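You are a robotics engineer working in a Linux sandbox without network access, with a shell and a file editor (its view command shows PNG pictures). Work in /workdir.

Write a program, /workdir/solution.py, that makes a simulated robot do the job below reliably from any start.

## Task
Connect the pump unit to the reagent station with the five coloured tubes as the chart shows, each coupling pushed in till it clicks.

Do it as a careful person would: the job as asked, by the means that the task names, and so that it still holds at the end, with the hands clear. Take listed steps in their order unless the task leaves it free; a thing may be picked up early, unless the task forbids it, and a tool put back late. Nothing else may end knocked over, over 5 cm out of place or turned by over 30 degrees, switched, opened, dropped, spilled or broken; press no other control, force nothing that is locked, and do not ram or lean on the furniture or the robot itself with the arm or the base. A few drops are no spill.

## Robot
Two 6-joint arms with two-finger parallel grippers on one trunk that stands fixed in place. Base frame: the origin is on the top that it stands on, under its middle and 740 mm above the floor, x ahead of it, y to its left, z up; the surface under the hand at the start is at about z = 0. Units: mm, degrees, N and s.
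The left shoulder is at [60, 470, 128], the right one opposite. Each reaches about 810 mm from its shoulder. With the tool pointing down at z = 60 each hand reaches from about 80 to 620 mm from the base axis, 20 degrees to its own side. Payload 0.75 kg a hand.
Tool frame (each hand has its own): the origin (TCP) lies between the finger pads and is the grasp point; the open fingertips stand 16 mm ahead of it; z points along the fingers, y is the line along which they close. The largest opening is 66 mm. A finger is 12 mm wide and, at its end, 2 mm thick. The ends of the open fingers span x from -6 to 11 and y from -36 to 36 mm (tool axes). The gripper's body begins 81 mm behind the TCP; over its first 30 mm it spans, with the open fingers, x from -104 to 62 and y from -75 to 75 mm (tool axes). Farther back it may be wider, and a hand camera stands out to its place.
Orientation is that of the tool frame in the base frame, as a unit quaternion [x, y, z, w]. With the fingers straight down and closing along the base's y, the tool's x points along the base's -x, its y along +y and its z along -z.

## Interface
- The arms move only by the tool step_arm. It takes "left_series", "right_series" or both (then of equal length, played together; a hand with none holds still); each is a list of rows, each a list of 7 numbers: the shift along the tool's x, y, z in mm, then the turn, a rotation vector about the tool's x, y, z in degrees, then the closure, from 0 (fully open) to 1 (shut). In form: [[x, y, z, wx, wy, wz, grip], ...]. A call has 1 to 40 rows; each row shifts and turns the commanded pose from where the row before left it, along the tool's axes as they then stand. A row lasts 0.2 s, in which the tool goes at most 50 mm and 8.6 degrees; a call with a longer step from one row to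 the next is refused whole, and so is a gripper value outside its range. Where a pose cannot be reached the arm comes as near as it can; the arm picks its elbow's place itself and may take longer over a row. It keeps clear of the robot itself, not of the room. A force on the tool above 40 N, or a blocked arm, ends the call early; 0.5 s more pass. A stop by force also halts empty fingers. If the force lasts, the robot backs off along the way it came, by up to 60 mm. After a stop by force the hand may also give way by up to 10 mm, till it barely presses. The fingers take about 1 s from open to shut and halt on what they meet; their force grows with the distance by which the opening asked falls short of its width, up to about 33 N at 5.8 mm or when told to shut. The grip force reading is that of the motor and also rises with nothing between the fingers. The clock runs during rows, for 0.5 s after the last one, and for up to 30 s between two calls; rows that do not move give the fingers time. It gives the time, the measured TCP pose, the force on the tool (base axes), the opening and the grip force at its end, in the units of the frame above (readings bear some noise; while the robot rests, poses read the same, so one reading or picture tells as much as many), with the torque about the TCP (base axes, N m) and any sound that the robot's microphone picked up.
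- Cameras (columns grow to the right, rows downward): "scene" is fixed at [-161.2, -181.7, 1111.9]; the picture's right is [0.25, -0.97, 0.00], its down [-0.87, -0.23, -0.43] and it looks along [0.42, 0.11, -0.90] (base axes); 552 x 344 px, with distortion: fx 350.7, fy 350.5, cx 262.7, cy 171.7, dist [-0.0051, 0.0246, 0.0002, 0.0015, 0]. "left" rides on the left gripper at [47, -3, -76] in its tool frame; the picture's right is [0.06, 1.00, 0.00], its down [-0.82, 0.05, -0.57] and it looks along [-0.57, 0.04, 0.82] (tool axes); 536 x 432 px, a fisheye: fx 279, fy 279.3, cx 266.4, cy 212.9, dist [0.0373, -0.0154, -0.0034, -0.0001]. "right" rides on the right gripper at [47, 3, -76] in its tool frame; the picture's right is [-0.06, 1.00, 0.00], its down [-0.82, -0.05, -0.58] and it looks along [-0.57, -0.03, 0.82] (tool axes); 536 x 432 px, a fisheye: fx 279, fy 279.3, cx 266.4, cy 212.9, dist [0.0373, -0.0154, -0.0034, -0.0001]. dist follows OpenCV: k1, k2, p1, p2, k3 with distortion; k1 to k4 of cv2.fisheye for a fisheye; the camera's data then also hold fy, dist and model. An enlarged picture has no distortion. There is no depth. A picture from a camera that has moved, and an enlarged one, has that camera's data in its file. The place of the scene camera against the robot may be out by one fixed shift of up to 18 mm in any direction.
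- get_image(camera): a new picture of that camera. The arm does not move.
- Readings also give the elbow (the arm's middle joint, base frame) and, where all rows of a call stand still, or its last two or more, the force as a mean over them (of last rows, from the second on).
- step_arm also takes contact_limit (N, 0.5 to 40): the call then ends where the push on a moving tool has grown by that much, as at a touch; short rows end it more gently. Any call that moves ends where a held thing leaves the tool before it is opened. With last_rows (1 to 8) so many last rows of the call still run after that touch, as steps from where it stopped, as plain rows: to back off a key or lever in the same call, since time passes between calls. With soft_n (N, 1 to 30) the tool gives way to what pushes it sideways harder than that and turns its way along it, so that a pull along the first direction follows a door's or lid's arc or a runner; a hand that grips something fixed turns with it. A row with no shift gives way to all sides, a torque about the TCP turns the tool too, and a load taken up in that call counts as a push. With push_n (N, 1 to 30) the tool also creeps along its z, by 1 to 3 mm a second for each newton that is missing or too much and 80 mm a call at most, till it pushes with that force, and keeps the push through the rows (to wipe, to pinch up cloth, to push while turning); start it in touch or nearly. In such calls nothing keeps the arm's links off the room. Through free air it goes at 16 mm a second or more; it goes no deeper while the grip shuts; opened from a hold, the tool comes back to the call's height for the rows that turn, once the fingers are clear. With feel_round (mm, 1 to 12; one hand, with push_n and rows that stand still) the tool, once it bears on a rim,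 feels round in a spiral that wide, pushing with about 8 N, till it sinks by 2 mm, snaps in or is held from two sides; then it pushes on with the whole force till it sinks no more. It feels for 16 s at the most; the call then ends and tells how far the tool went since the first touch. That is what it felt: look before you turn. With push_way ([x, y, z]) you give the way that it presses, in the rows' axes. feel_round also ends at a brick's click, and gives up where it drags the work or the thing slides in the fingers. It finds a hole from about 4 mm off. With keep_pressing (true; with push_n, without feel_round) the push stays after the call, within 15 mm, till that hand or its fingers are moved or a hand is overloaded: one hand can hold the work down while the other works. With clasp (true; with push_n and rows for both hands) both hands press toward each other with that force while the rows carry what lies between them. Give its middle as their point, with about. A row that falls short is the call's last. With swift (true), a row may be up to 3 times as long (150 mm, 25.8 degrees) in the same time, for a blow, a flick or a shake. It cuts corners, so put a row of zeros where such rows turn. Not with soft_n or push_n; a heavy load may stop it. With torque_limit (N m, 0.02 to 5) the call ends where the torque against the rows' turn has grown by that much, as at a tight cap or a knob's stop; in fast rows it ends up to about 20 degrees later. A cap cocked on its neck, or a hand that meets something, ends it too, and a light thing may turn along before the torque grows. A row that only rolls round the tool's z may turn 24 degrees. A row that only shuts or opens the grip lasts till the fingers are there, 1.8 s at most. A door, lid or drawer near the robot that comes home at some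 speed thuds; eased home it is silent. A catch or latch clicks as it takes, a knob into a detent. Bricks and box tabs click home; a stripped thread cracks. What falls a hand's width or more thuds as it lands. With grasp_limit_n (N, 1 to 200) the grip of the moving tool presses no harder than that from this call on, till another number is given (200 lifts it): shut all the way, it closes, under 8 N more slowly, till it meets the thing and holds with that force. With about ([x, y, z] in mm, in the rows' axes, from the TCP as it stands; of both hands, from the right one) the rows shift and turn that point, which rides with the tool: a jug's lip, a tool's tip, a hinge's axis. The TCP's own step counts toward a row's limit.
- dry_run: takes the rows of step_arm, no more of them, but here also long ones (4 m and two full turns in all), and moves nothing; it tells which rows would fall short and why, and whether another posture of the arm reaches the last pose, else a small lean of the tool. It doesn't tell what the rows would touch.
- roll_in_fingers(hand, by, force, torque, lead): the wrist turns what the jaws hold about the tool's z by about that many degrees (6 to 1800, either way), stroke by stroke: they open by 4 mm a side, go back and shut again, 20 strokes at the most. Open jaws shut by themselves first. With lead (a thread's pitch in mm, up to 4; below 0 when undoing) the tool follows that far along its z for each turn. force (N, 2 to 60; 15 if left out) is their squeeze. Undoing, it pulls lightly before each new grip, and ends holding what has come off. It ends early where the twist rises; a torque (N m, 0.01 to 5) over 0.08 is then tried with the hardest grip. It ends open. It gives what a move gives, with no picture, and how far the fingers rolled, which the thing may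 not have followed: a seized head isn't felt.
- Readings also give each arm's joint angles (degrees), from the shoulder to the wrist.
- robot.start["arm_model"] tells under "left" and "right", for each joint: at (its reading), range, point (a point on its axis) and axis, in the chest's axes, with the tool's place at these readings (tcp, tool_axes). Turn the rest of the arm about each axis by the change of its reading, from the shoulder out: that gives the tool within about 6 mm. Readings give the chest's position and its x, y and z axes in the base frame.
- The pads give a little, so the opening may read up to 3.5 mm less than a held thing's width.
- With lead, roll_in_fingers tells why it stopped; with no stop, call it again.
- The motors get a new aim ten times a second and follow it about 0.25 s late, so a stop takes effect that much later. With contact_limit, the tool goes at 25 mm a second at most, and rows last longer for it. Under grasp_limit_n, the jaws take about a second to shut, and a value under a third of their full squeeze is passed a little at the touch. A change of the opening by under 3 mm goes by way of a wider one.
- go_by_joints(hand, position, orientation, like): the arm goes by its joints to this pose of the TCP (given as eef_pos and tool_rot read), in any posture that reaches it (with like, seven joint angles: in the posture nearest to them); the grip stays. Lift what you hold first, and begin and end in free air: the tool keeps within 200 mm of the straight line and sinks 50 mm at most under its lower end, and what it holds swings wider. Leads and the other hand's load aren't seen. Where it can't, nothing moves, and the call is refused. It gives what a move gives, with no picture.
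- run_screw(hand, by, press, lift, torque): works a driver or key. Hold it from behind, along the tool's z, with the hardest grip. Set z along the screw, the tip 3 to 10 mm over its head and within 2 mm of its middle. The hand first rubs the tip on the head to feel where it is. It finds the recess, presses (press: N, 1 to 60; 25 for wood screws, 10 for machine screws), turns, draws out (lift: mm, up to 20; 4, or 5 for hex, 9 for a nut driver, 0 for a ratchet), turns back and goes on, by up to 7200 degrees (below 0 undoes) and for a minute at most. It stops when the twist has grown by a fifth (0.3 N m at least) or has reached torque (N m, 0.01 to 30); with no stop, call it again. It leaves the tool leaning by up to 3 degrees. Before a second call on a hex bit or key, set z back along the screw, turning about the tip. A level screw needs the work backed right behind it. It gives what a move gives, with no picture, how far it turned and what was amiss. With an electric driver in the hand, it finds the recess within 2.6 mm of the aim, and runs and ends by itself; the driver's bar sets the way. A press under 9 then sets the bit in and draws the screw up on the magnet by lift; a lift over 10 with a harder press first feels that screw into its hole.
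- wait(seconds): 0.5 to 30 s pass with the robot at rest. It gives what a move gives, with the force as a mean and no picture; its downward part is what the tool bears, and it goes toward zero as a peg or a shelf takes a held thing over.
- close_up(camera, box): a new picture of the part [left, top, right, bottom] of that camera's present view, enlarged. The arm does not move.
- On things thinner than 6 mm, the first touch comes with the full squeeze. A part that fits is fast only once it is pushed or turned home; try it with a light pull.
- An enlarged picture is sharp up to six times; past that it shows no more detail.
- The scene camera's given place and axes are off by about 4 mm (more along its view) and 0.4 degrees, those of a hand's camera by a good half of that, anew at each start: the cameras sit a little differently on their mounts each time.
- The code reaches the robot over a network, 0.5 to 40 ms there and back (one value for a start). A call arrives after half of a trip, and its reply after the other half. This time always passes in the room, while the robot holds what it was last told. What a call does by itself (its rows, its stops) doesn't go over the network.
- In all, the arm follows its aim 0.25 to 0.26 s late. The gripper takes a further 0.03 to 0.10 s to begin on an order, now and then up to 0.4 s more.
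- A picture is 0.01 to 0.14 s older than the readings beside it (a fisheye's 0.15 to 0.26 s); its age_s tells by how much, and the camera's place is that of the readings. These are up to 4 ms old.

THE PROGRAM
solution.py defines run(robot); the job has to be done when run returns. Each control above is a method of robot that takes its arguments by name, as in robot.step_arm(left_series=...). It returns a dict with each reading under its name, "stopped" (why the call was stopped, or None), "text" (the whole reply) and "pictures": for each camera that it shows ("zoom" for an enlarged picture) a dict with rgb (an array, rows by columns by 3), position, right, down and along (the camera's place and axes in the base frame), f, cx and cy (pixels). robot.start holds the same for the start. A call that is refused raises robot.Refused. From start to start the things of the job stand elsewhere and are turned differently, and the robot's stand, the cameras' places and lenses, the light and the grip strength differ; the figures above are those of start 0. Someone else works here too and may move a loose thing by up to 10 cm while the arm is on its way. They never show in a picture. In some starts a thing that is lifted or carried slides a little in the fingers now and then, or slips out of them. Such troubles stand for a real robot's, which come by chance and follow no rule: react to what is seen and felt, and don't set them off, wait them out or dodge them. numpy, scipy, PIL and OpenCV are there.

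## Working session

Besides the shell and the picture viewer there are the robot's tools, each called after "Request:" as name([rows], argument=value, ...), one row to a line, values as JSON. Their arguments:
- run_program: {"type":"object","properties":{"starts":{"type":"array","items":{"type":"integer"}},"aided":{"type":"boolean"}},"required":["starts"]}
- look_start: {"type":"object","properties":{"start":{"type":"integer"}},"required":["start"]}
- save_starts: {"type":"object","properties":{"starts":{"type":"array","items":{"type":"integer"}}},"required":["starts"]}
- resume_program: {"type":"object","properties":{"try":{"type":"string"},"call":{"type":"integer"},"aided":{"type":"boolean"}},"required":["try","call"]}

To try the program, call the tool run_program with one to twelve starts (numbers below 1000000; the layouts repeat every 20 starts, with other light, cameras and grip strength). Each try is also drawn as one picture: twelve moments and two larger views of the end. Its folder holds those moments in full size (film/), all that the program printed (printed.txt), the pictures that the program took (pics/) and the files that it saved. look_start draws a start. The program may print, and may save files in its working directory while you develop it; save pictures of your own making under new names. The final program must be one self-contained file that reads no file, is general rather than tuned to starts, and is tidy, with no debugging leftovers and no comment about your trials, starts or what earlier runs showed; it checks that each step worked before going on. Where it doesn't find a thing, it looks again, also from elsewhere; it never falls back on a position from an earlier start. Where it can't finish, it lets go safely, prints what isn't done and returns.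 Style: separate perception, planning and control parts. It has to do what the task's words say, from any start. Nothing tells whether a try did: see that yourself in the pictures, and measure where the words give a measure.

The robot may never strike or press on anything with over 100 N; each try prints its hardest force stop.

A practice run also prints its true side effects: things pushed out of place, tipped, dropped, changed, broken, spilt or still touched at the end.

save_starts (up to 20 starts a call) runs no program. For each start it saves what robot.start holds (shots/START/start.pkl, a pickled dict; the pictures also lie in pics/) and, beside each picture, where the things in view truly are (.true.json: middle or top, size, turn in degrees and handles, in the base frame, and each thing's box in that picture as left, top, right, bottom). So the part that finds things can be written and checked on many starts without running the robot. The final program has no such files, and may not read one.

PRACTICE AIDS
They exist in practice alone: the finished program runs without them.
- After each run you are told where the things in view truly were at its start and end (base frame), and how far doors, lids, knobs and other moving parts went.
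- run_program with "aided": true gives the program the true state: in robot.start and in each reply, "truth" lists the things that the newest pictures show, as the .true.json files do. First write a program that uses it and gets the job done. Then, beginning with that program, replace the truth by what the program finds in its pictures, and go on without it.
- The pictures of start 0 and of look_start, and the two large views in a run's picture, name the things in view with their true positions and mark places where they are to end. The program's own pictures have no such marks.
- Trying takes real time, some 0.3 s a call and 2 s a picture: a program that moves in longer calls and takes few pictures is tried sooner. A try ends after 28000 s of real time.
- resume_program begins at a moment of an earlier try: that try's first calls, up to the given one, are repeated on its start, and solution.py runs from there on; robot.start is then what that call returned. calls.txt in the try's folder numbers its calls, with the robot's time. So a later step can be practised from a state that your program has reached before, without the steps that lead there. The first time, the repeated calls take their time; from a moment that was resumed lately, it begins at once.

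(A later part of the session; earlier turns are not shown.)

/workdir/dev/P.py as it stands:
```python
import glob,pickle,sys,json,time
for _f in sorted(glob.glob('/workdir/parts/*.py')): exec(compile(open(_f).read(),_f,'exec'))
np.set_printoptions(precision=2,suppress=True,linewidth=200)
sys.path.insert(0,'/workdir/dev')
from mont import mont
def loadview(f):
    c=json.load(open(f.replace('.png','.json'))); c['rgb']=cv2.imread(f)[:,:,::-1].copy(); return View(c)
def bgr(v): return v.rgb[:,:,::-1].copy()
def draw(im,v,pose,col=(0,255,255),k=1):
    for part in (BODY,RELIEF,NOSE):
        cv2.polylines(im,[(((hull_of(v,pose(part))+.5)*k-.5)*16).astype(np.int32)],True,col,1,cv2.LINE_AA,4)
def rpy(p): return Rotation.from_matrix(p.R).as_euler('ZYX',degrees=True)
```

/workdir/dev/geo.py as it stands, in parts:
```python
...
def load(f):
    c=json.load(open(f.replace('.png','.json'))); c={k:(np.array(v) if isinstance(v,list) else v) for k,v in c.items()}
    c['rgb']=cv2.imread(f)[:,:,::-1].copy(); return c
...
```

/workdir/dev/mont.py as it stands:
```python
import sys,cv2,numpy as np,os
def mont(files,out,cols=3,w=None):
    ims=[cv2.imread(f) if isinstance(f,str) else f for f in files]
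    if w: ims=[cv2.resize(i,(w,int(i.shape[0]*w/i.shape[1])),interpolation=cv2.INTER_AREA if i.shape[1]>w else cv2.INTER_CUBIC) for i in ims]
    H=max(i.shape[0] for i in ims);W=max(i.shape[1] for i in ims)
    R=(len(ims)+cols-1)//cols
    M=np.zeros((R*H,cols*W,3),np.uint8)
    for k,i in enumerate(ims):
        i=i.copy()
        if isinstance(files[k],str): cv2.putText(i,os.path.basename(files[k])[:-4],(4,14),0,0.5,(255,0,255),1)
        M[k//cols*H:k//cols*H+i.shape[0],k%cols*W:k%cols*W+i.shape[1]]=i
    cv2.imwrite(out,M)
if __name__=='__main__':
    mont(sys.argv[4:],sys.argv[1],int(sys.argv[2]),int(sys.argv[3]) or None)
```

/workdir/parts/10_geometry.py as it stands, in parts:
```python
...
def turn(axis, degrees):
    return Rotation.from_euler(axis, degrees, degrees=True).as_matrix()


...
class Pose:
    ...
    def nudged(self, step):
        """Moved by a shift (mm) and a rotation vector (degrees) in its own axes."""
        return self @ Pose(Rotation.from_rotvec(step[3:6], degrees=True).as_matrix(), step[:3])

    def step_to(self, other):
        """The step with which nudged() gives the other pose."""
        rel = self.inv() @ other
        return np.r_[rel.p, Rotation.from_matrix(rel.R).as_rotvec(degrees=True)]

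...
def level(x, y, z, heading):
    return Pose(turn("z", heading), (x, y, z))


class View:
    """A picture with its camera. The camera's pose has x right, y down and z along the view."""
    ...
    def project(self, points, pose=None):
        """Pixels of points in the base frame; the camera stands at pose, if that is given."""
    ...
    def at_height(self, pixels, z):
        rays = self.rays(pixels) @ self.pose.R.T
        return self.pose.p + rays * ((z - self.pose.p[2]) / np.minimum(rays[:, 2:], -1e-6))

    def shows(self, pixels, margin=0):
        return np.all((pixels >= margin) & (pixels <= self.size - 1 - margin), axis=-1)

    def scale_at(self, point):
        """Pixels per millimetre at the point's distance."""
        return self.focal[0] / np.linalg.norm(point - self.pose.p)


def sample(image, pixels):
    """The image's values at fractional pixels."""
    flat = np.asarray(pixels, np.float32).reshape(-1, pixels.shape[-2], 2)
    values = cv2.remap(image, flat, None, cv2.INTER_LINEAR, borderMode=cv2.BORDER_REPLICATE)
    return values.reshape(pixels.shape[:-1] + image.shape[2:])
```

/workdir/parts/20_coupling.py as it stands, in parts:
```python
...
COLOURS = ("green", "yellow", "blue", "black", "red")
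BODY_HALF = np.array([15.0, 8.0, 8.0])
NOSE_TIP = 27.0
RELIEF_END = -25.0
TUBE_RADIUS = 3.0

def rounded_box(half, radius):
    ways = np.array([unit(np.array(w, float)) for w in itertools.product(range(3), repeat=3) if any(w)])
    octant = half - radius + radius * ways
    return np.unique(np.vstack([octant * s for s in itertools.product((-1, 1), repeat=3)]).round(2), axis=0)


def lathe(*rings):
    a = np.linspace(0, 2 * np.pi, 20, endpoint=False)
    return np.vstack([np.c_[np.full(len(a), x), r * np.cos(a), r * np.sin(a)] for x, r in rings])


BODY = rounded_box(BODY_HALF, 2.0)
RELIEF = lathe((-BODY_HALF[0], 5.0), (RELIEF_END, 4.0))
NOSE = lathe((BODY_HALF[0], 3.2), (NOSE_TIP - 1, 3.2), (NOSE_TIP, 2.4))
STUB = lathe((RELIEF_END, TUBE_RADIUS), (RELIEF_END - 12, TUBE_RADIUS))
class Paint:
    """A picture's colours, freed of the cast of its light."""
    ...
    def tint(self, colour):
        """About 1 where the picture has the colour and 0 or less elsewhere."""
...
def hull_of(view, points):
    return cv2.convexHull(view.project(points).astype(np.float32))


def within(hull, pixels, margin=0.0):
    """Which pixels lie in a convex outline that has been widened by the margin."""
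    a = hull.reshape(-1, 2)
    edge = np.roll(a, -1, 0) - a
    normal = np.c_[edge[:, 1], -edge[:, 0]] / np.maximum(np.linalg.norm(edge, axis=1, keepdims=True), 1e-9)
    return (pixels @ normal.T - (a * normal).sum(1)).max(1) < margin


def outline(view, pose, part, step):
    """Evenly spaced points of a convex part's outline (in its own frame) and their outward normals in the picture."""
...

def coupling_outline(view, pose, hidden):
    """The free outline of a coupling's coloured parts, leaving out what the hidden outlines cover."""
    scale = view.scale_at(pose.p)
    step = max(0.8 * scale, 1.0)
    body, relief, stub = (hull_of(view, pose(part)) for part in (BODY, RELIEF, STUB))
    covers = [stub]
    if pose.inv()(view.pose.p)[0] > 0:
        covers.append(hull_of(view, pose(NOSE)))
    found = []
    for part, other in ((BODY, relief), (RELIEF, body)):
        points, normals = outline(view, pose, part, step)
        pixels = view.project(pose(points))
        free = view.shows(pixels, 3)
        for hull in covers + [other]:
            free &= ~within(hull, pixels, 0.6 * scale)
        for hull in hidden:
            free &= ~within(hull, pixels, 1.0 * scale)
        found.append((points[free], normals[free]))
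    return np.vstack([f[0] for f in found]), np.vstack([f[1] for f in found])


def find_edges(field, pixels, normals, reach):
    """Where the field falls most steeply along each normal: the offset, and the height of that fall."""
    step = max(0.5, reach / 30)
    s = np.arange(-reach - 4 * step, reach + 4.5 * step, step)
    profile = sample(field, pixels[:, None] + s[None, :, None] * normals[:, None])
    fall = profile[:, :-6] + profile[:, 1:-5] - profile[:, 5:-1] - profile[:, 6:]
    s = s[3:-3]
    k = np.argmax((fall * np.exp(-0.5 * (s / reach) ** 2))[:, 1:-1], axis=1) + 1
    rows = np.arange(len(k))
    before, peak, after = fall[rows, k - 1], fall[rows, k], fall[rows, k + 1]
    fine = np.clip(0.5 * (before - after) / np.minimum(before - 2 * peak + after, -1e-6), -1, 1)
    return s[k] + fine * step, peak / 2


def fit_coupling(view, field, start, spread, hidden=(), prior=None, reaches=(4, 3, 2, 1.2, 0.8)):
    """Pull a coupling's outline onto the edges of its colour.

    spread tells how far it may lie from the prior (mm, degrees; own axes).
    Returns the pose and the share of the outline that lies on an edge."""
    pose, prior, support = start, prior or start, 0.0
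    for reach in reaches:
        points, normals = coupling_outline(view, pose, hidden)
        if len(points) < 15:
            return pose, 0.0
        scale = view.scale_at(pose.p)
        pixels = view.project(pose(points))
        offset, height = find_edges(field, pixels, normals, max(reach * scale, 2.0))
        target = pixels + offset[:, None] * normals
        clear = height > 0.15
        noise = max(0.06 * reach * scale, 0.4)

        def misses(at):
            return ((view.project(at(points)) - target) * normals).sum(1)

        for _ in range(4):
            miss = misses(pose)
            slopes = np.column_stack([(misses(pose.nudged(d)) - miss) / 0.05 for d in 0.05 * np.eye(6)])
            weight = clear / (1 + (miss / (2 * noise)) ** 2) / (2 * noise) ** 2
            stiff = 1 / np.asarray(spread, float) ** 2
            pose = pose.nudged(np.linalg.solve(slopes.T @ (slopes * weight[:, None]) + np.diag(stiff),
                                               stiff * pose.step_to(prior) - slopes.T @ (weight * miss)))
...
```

View /workdir/v/m.png

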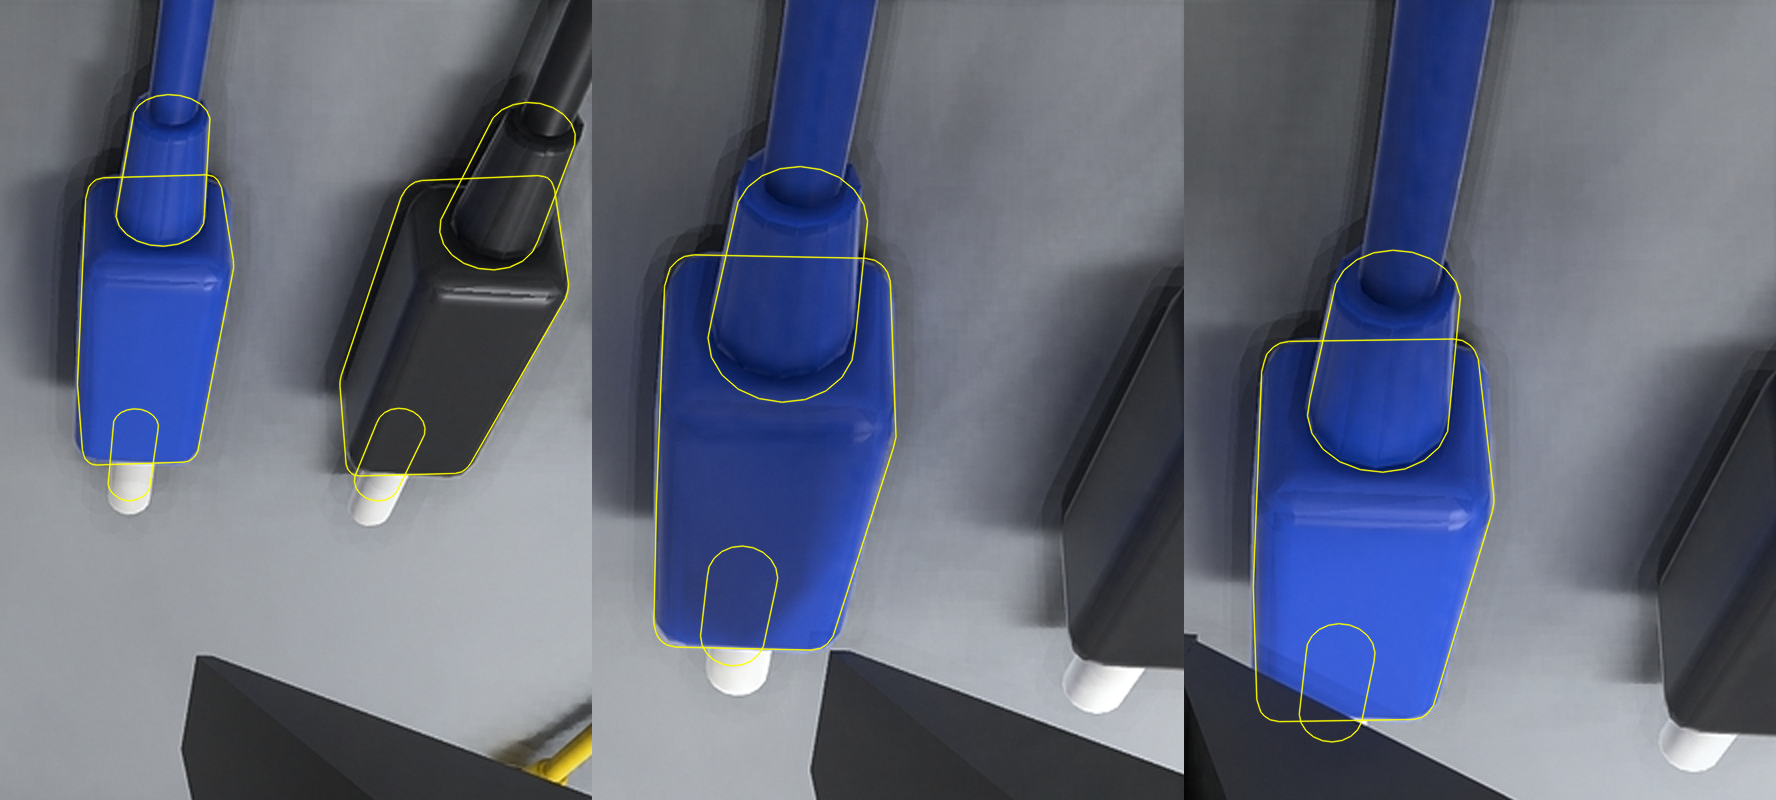

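```bash
cd /workdir; cat > dev/dims.py <<'EOF'
import sys; sys.path.insert(0,'/workdir/dev')
import P
from P import *
from scipy.optimize import minimize
cases=[('runs/005_start8/pics/009_zoom.png','blue',(315,160),90),('runs/005_start8/pics/014_zoom.png','blue',(330,230),90),('runs/003_start8/pics/010_zoom.png','red',(250,158),88),('runs/004_start8/pics/005_zoom.png','red',(468,198),88),('runs/003_start8/pics/013_zoom.png','red',(328,78),88)]
D=[]
for f,c,uv,h in cases:
    v=loadview(f);pt=Paint(v.rgb);fl=pt.tint(c)
    pose,s=fit_coupling(v,fl,level(*v.at_height([uv],8)[0],h),[20,20,20,5,5,20],reaches=(6,5,4,3,2,1.2,.8,.8))
    D.append([v,fl,pose,np.log(pt.image.min(2)+20)*3])
def parts(d):
    return rounded_box(np.array([d[0],8,8]),d[1]),lathe((-d[0],d[2]),(-d[0]-d[4],d[3])),lathe((d[0],d[5]),(d[0]+d[6]-.7,d[5]),(d[0]+d[6],d[5]-.7))
d=np.array([14,2,4.6,3.8,10,3.2,14.])
for it in range(8):
    obs=[]
    for v,fl,pose,br in D:
        ps=parts(d); sc=v.scale_at(pose.p); hs=[hull_of(v,pose(p)) for p in ps]; stub=hull_of(v,pose(lathe((-d[0]-d[4],2.8),(-45,2.8))))
        for j in range(3):
            pts,nr=outline(v,pose,ps[j],sc*.7); px=v.project(pose(pts)); ok=v.shows(px,8)&~within(stub,px,.3*sc)
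            for k in range(3):
                if k!=j and not(j==0 and k==2): ok&=~within(hs[k],px,.5*sc)
            px,nr=px[ok],nr[ok]
            if not len(px): continue
            off,h=find_edges(br if j==2 else fl,px,nr,max(2,sc*(2.5 if it<3 else 1)))
            ok=h>.15
            obs.append(([a[0] for a in D].index(v),j,(px+off[:,None]*nr)[ok],nr[ok],sc))
    def res(x):
        ps=parts(x[:7]);out=[]
        for i,j,t,nr,sc in obs:
            pose=D[i][2].nudged(x[7+6*i:13+6*i]); px=D[i][0].project(pose(ps[j]))
            out.append((px@nr.T).max(0)-(t*nr).sum(1))
        return np.r_[np.concatenate(out),x[7:]*.02]
    r=least_squares(res,np.r_[d,np.zeros(6*len(D))],loss='soft_l1',f_scale=.5,diff_step=None,x_scale=1,jac='3-point' if 0 else (lambda x:np.column_stack([(res(x+e)-res(x-e))/.2 for e in .1*np.eye(len(x))])),max_nfev=10)
    d=r.x[:7]
    for i in range(len(D)): D[i][2]=D[i][2].nudged(r.x[7+6*i:13+6*i])
    print(d,np.median(abs(r.fun)))
P.BODY,P.RELIEF,P.NOSE=parts(d)
ims=[]
for v,fl,pose,br in D:
    print(pose.p,rpy(pose)); k=max(1,int(14/v.scale_at(pose.p)))
    im=cv2.resize(bgr(v),None,fx=k,fy=k,interpolation=cv2.INTER_CUBIC);draw(im,v,pose,k=k)
    c=(v.project(pose.p)*k).astype(int); ims.append(im[max(0,c[1]-330):c[1]+270,max(0,c[0]-350):c[0]+350])
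mont(ims[:4],'v/m.png',2)
EOF
python3 dev/dims.py
```

```text
[14.69  2.02  4.77  3.4  10.62  3.19 15.09] 0.25207421838779
[14.22  2.18  4.96  3.51 11.21  3.12 15.22] 0.27546288503902616
[14.19  2.5   4.71  3.53 10.87  3.1  15.2 ] 0.1664248595258897
[14.2   2.52  4.45  3.61 10.95  3.11 15.09] 0.17665245441710908
[13.96  2.71  4.42  3.65 10.39  3.02 14.36] 0.1652898404617602
[14.    2.76  4.28  3.64 10.36  3.03 14.37] 0.14630821108755754
[14.03  2.78  4.31  3.69 10.24  3.03 14.37] 0.13846851533902793
[14.04  2.78  4.28  3.69 10.23  3.03 14.36] 0.14793964836475482
[238.75 224.69   2.64] [93.05  4.4   1.46]
[240.22 226.66   3.82] [93.54  4.42  2.38]
[346.81 193.35  -3.1 ] [87.84 -0.25 -0.03]
[319.22 184.49  -4.71] [90.09  2.47  2.28]
[318.18 168.26  -9.47] [87.63  2.76 -4.39]
```

View /workdir/v/m.png

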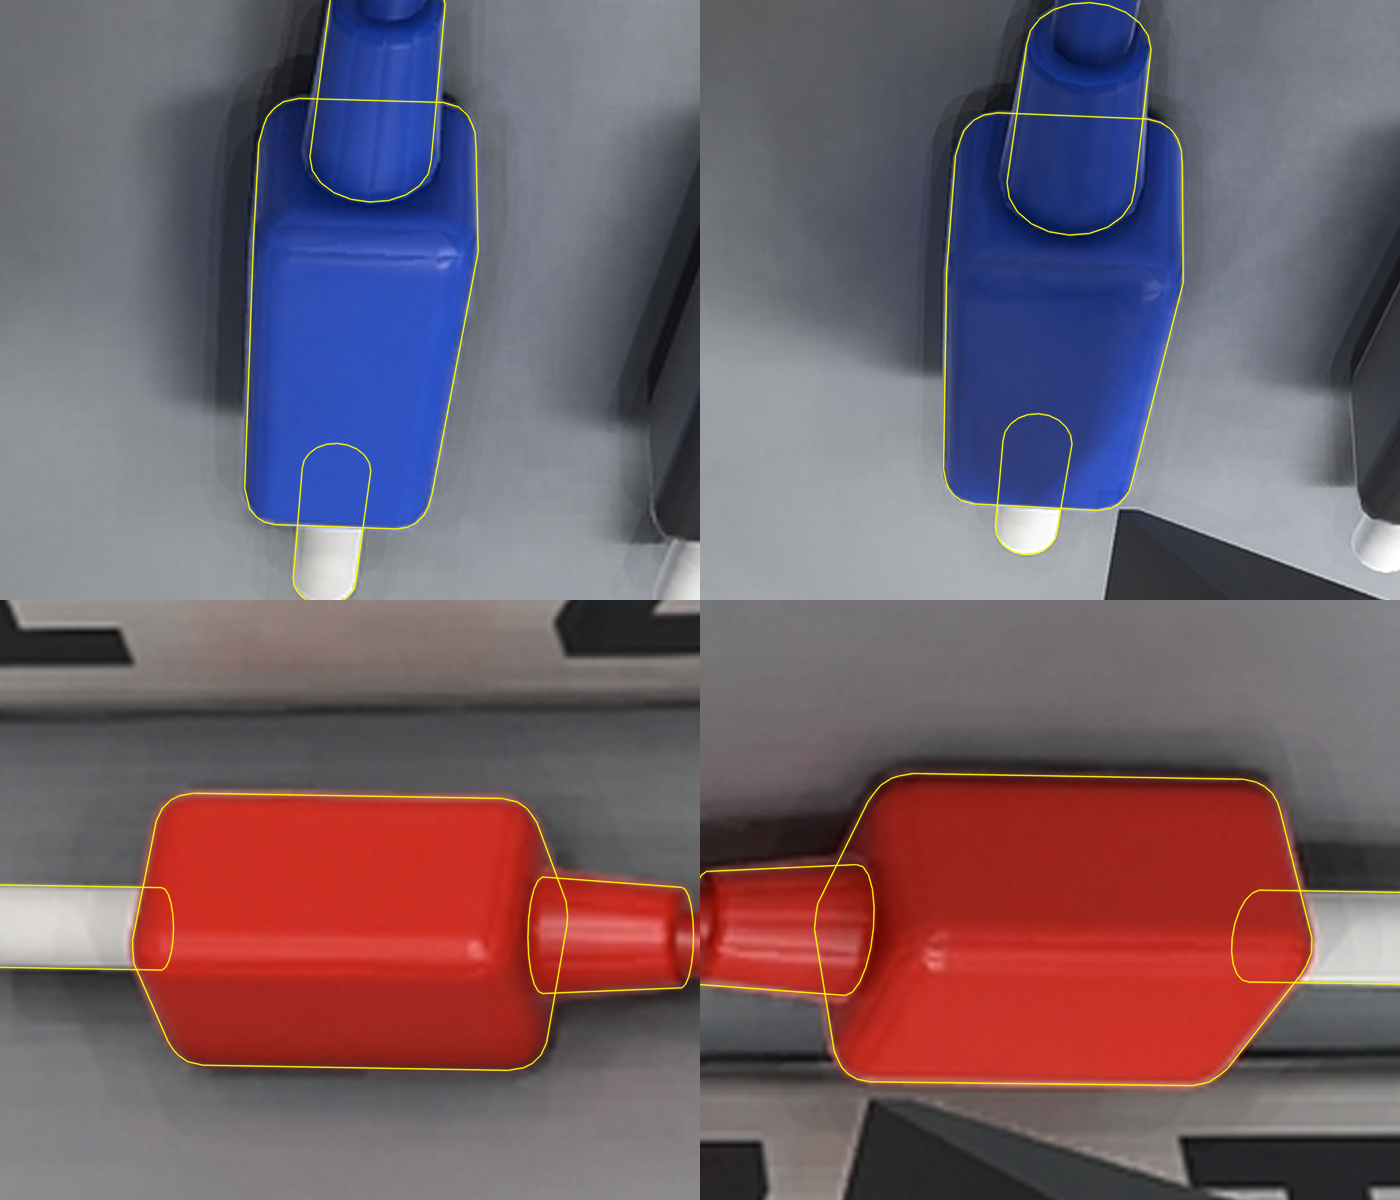

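```bash
cd /workdir; python3 - <<'EOF'
s=open('parts/20_coupling.py').read()
s=s.replace('BODY_HALF = np.array([15.0, 8.0, 8.0])\nNOSE_TIP = 27.0\nRELIEF_END = -25.0\nTUBE_RADIUS = 3.0','BODY_HALF = np.array([14.0, 8.0, 8.0])\nNOSE_TIP = 28.0\nRELIEF_END = -24.0\nTUBE_RADIUS = 2.5')
s=s.replace('rounded_box(BODY_HALF, 2.0)','rounded_box(BODY_HALF, 2.75)').replace('5.0), (RELIEF_END, 4.0))','4.3), (RELIEF_END, 3.65))').replace('lathe((BODY_HALF[0], 3.2), (NOSE_TIP - 1, 3.2), (NOSE_TIP, 2.4))','lathe((BODY_HALF[0], 3.0), (NOSE_TIP - 0.5, 3.0), (NOSE_TIP + 0.2, 2.3))')
s=s[:s.index('def coupling_outline')]
s+='''def find_edges(field, pixels, normals, reach):
    """Where the field falls most steeply along each normal: the offset, and the height of that fall."""
    step = max(0.5, reach / 30)
    s = np.arange(-reach - 4 * step, reach + 4.5 * step, step)
    profile = sample(field, pixels[:, None] + s[None, :, None] * normals[:, None])
    fall = profile[:, :-6] + profile[:, 1:-5] - profile[:, 5:-1] - profile[:, 6:]
    s = s[3:-3]
    k = np.argmax((fall * np.exp(-0.5 * (s / reach) ** 2))[:, 1:-1], axis=1) + 1
    rows = np.arange(len(k))
    before, peak, after = fall[rows, k - 1], fall[rows, k], fall[rows, k + 1]
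    fine = np.clip(0.5 * (before - after) / np.minimum(before - 2 * peak + after, -1e-6), -1, 1)
    return s[k] + fine * step, peak / 2


class Fit:
    """A fitted pose, the share of each part's outline that lies on an edge, and how many points that is."""

    def __init__(self, pose, support=(0.0,), count=(0,)):
        self.pose, self.support, self.count = pose, support, count


def fit_outline(view, parts_at, start, spread, reaches, prior=None):
    """Pull a model's outline onto the picture's edges.

    parts_at(pose) lists (field, points, normals) for each part; the field falls outward across its outline.
    spread tells how far the pose may lie from the prior (mm and degrees, in its own axes)."""
    fit, prior = Fit(start), prior or start
    stiff = 1 / np.asarray(spread, float) ** 2
    for reach in reaches:
        pose = fit.pose
        parts = parts_at(pose)
        if sum(len(points) for _, points, _ in parts) < 12:
            return Fit(pose, [0.0] * len(parts), [0] * len(parts))
        scale = view.scale_at(pose.p)
        found = [find_edges(field, view.project(pose(points)), normals, max(reach * scale, 2.0))
                 for field, points, normals in parts if len(points)]
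        offset, height = (np.concatenate(column) for column in zip(*found))
        points, normals = (np.vstack([part[k] for part in parts]) for k in (1, 2))
        target = view.project(pose(points)) + offset[:, None] * normals
        clear = height > 0.15
        noise = max(0.12 * reach * scale, 0.7)

        def misses(at):
            return ((view.project(at(points)) - target) * normals).sum(1)

        for _ in range(4):
            miss = misses(pose)
            slopes = np.column_stack([(misses(pose.nudged(d)) - miss) / 0.05 for d in 0.05 * np.eye(6)])
            weight = clear / (noise**2 + miss**2)
            pose = pose.nudged(np.linalg.solve(slopes.T @ (slopes * weight[:, None]) + np.diag(stiff),
                                               stiff * pose.step_to(prior) - slopes.T @ (weight * miss)))
        good = np.split(clear & (np.abs(misses(pose)) < max(0.4 * scale, 1.2)),
                        np.cumsum([len(part[1]) for part in parts])[:-1])
        fit = Fit(pose, [g.sum() / max(len(g), 1) for g in good], [int(g.sum()) for g in good])
    return fit


def uncovered(view, pixels, covers, margin):
    free = view.shows(pixels, 3)
    for hull in covers:
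        free &= ~within(hull, pixels, margin)
    return free


def coupling_parts(view, paint, colour, hidden):
    """The free outlines of a coupling's body, strain relief and white nose, as fit_outline takes them."""
    tint = paint.tint(colour)
    white = 3 * np.log(paint.image.min(2) + 20)

    def parts_at(pose):
        scale = view.scale_at(pose.p)
        body, relief, nose, stub = (hull_of(view, pose(part)) for part in (BODY, RELIEF, NOSE, STUB))
        from_ahead = pose.inv()(view.pose.p)[0] > BODY_HALF[0]
        parts = []
        for field, part, covers in ((tint, BODY, [relief, stub] + [nose] * int(from_ahead)),
                                    (tint, RELIEF, [body, stub]), (white, NOSE, [body])):
            points, normals = outline(view, pose, part, max(0.7 * scale, 1.0))
            pixels = view.project(pose(points))
            free = uncovered(view, pixels, covers, 0.5 * scale) & uncovered(view, pixels, hidden, scale)
            parts.append((field, points[free], normals[free]))
        return parts

    return parts_at
'''
open('parts/20_coupling.py','w').write(s)
EOF
cat > parts/30_ports.py <<'EOF'
# ---------------------------------------------------------------- perception: ports
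# A unit's frame: origin in its middle port, x into the face, y to the robot's left, z up.

PORT_PITCH = 54.0
PORT_HEIGHT = 55.0
RING_RADIUS = 11.0


def port_place(index):
    """The place of a port in its unit's frame, counted from the left."""
    return np.array([0.0, (2 - index) * PORT_PITCH, 0.0])


def ring_centres(view):
    """Pixels of the middles of all dark grey rings round a darker hole."""
    paint = Paint(view.rgb)
    grey = paint.image.mean(2)
    found = []
    for level in np.geomspace(50, 170, 10):
        contours, _ = cv2.findContours((grey < level).astype(np.uint8), cv2.RETR_LIST, cv2.CHAIN_APPROX_NONE)
        for contour in contours:
            if not 20 < len(contour) < 500:
                continue
            centre, (short, long), angle = cv2.fitEllipse(contour)
            if not 4 < short < 200 or long > 3.6 * short or any(np.hypot(*(f - centre)) < long / 2 for f in found):
                continue
            axes = turn("z", angle)[:2, :2] * [short / 2, long / 2]
            radii = np.linalg.norm((contour[:, 0] - centre) @ np.linalg.inv(axes).T, axis=1)
            if np.abs(radii - 1).mean() * short / 2 > 0.3 + 0.008 * short:
                continue
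            a = np.linspace(0, 2 * np.pi, 16, endpoint=False)
            circles = centre + np.array([0.12, 0.7, 1.35])[:, None, None] * (np.c_[np.cos(a), np.sin(a)] @ axes.T)
            hole, ring, face = np.median(sample(grey, circles), axis=1)
            if hole < 0.88 * ring and ring < 0.85 * face and np.median(sample(paint.chroma, circles)[1]) < 0.3:
                found.append(np.array(centre))
    return np.array(found).reshape(-1, 2)
EOF
python3 - <<'EOF'
import sys; sys.path.insert(0,'/workdir/dev')
from P import *
L=pickle.load(open('runs/006_start13/log.pkl','rb'))
ims=[]
for e in L:
    if e[0]=='pic' and e[1] in e[2]['pictures'] and e[1]!='scene':
        v=View(e[2]['pictures'][e[1]]); t=time.time(); c=ring_centres(v); im=bgr(v)
        for p in c: cv2.circle(im,tuple(p.astype(int)),3,(0,255,0),-1)
        ims.append(im)
print(time.time()-t)
mont(ims[:6]+ims[10:16],'v/m.png',4,450)
EOF
```

```text
0.0423431396484375
```

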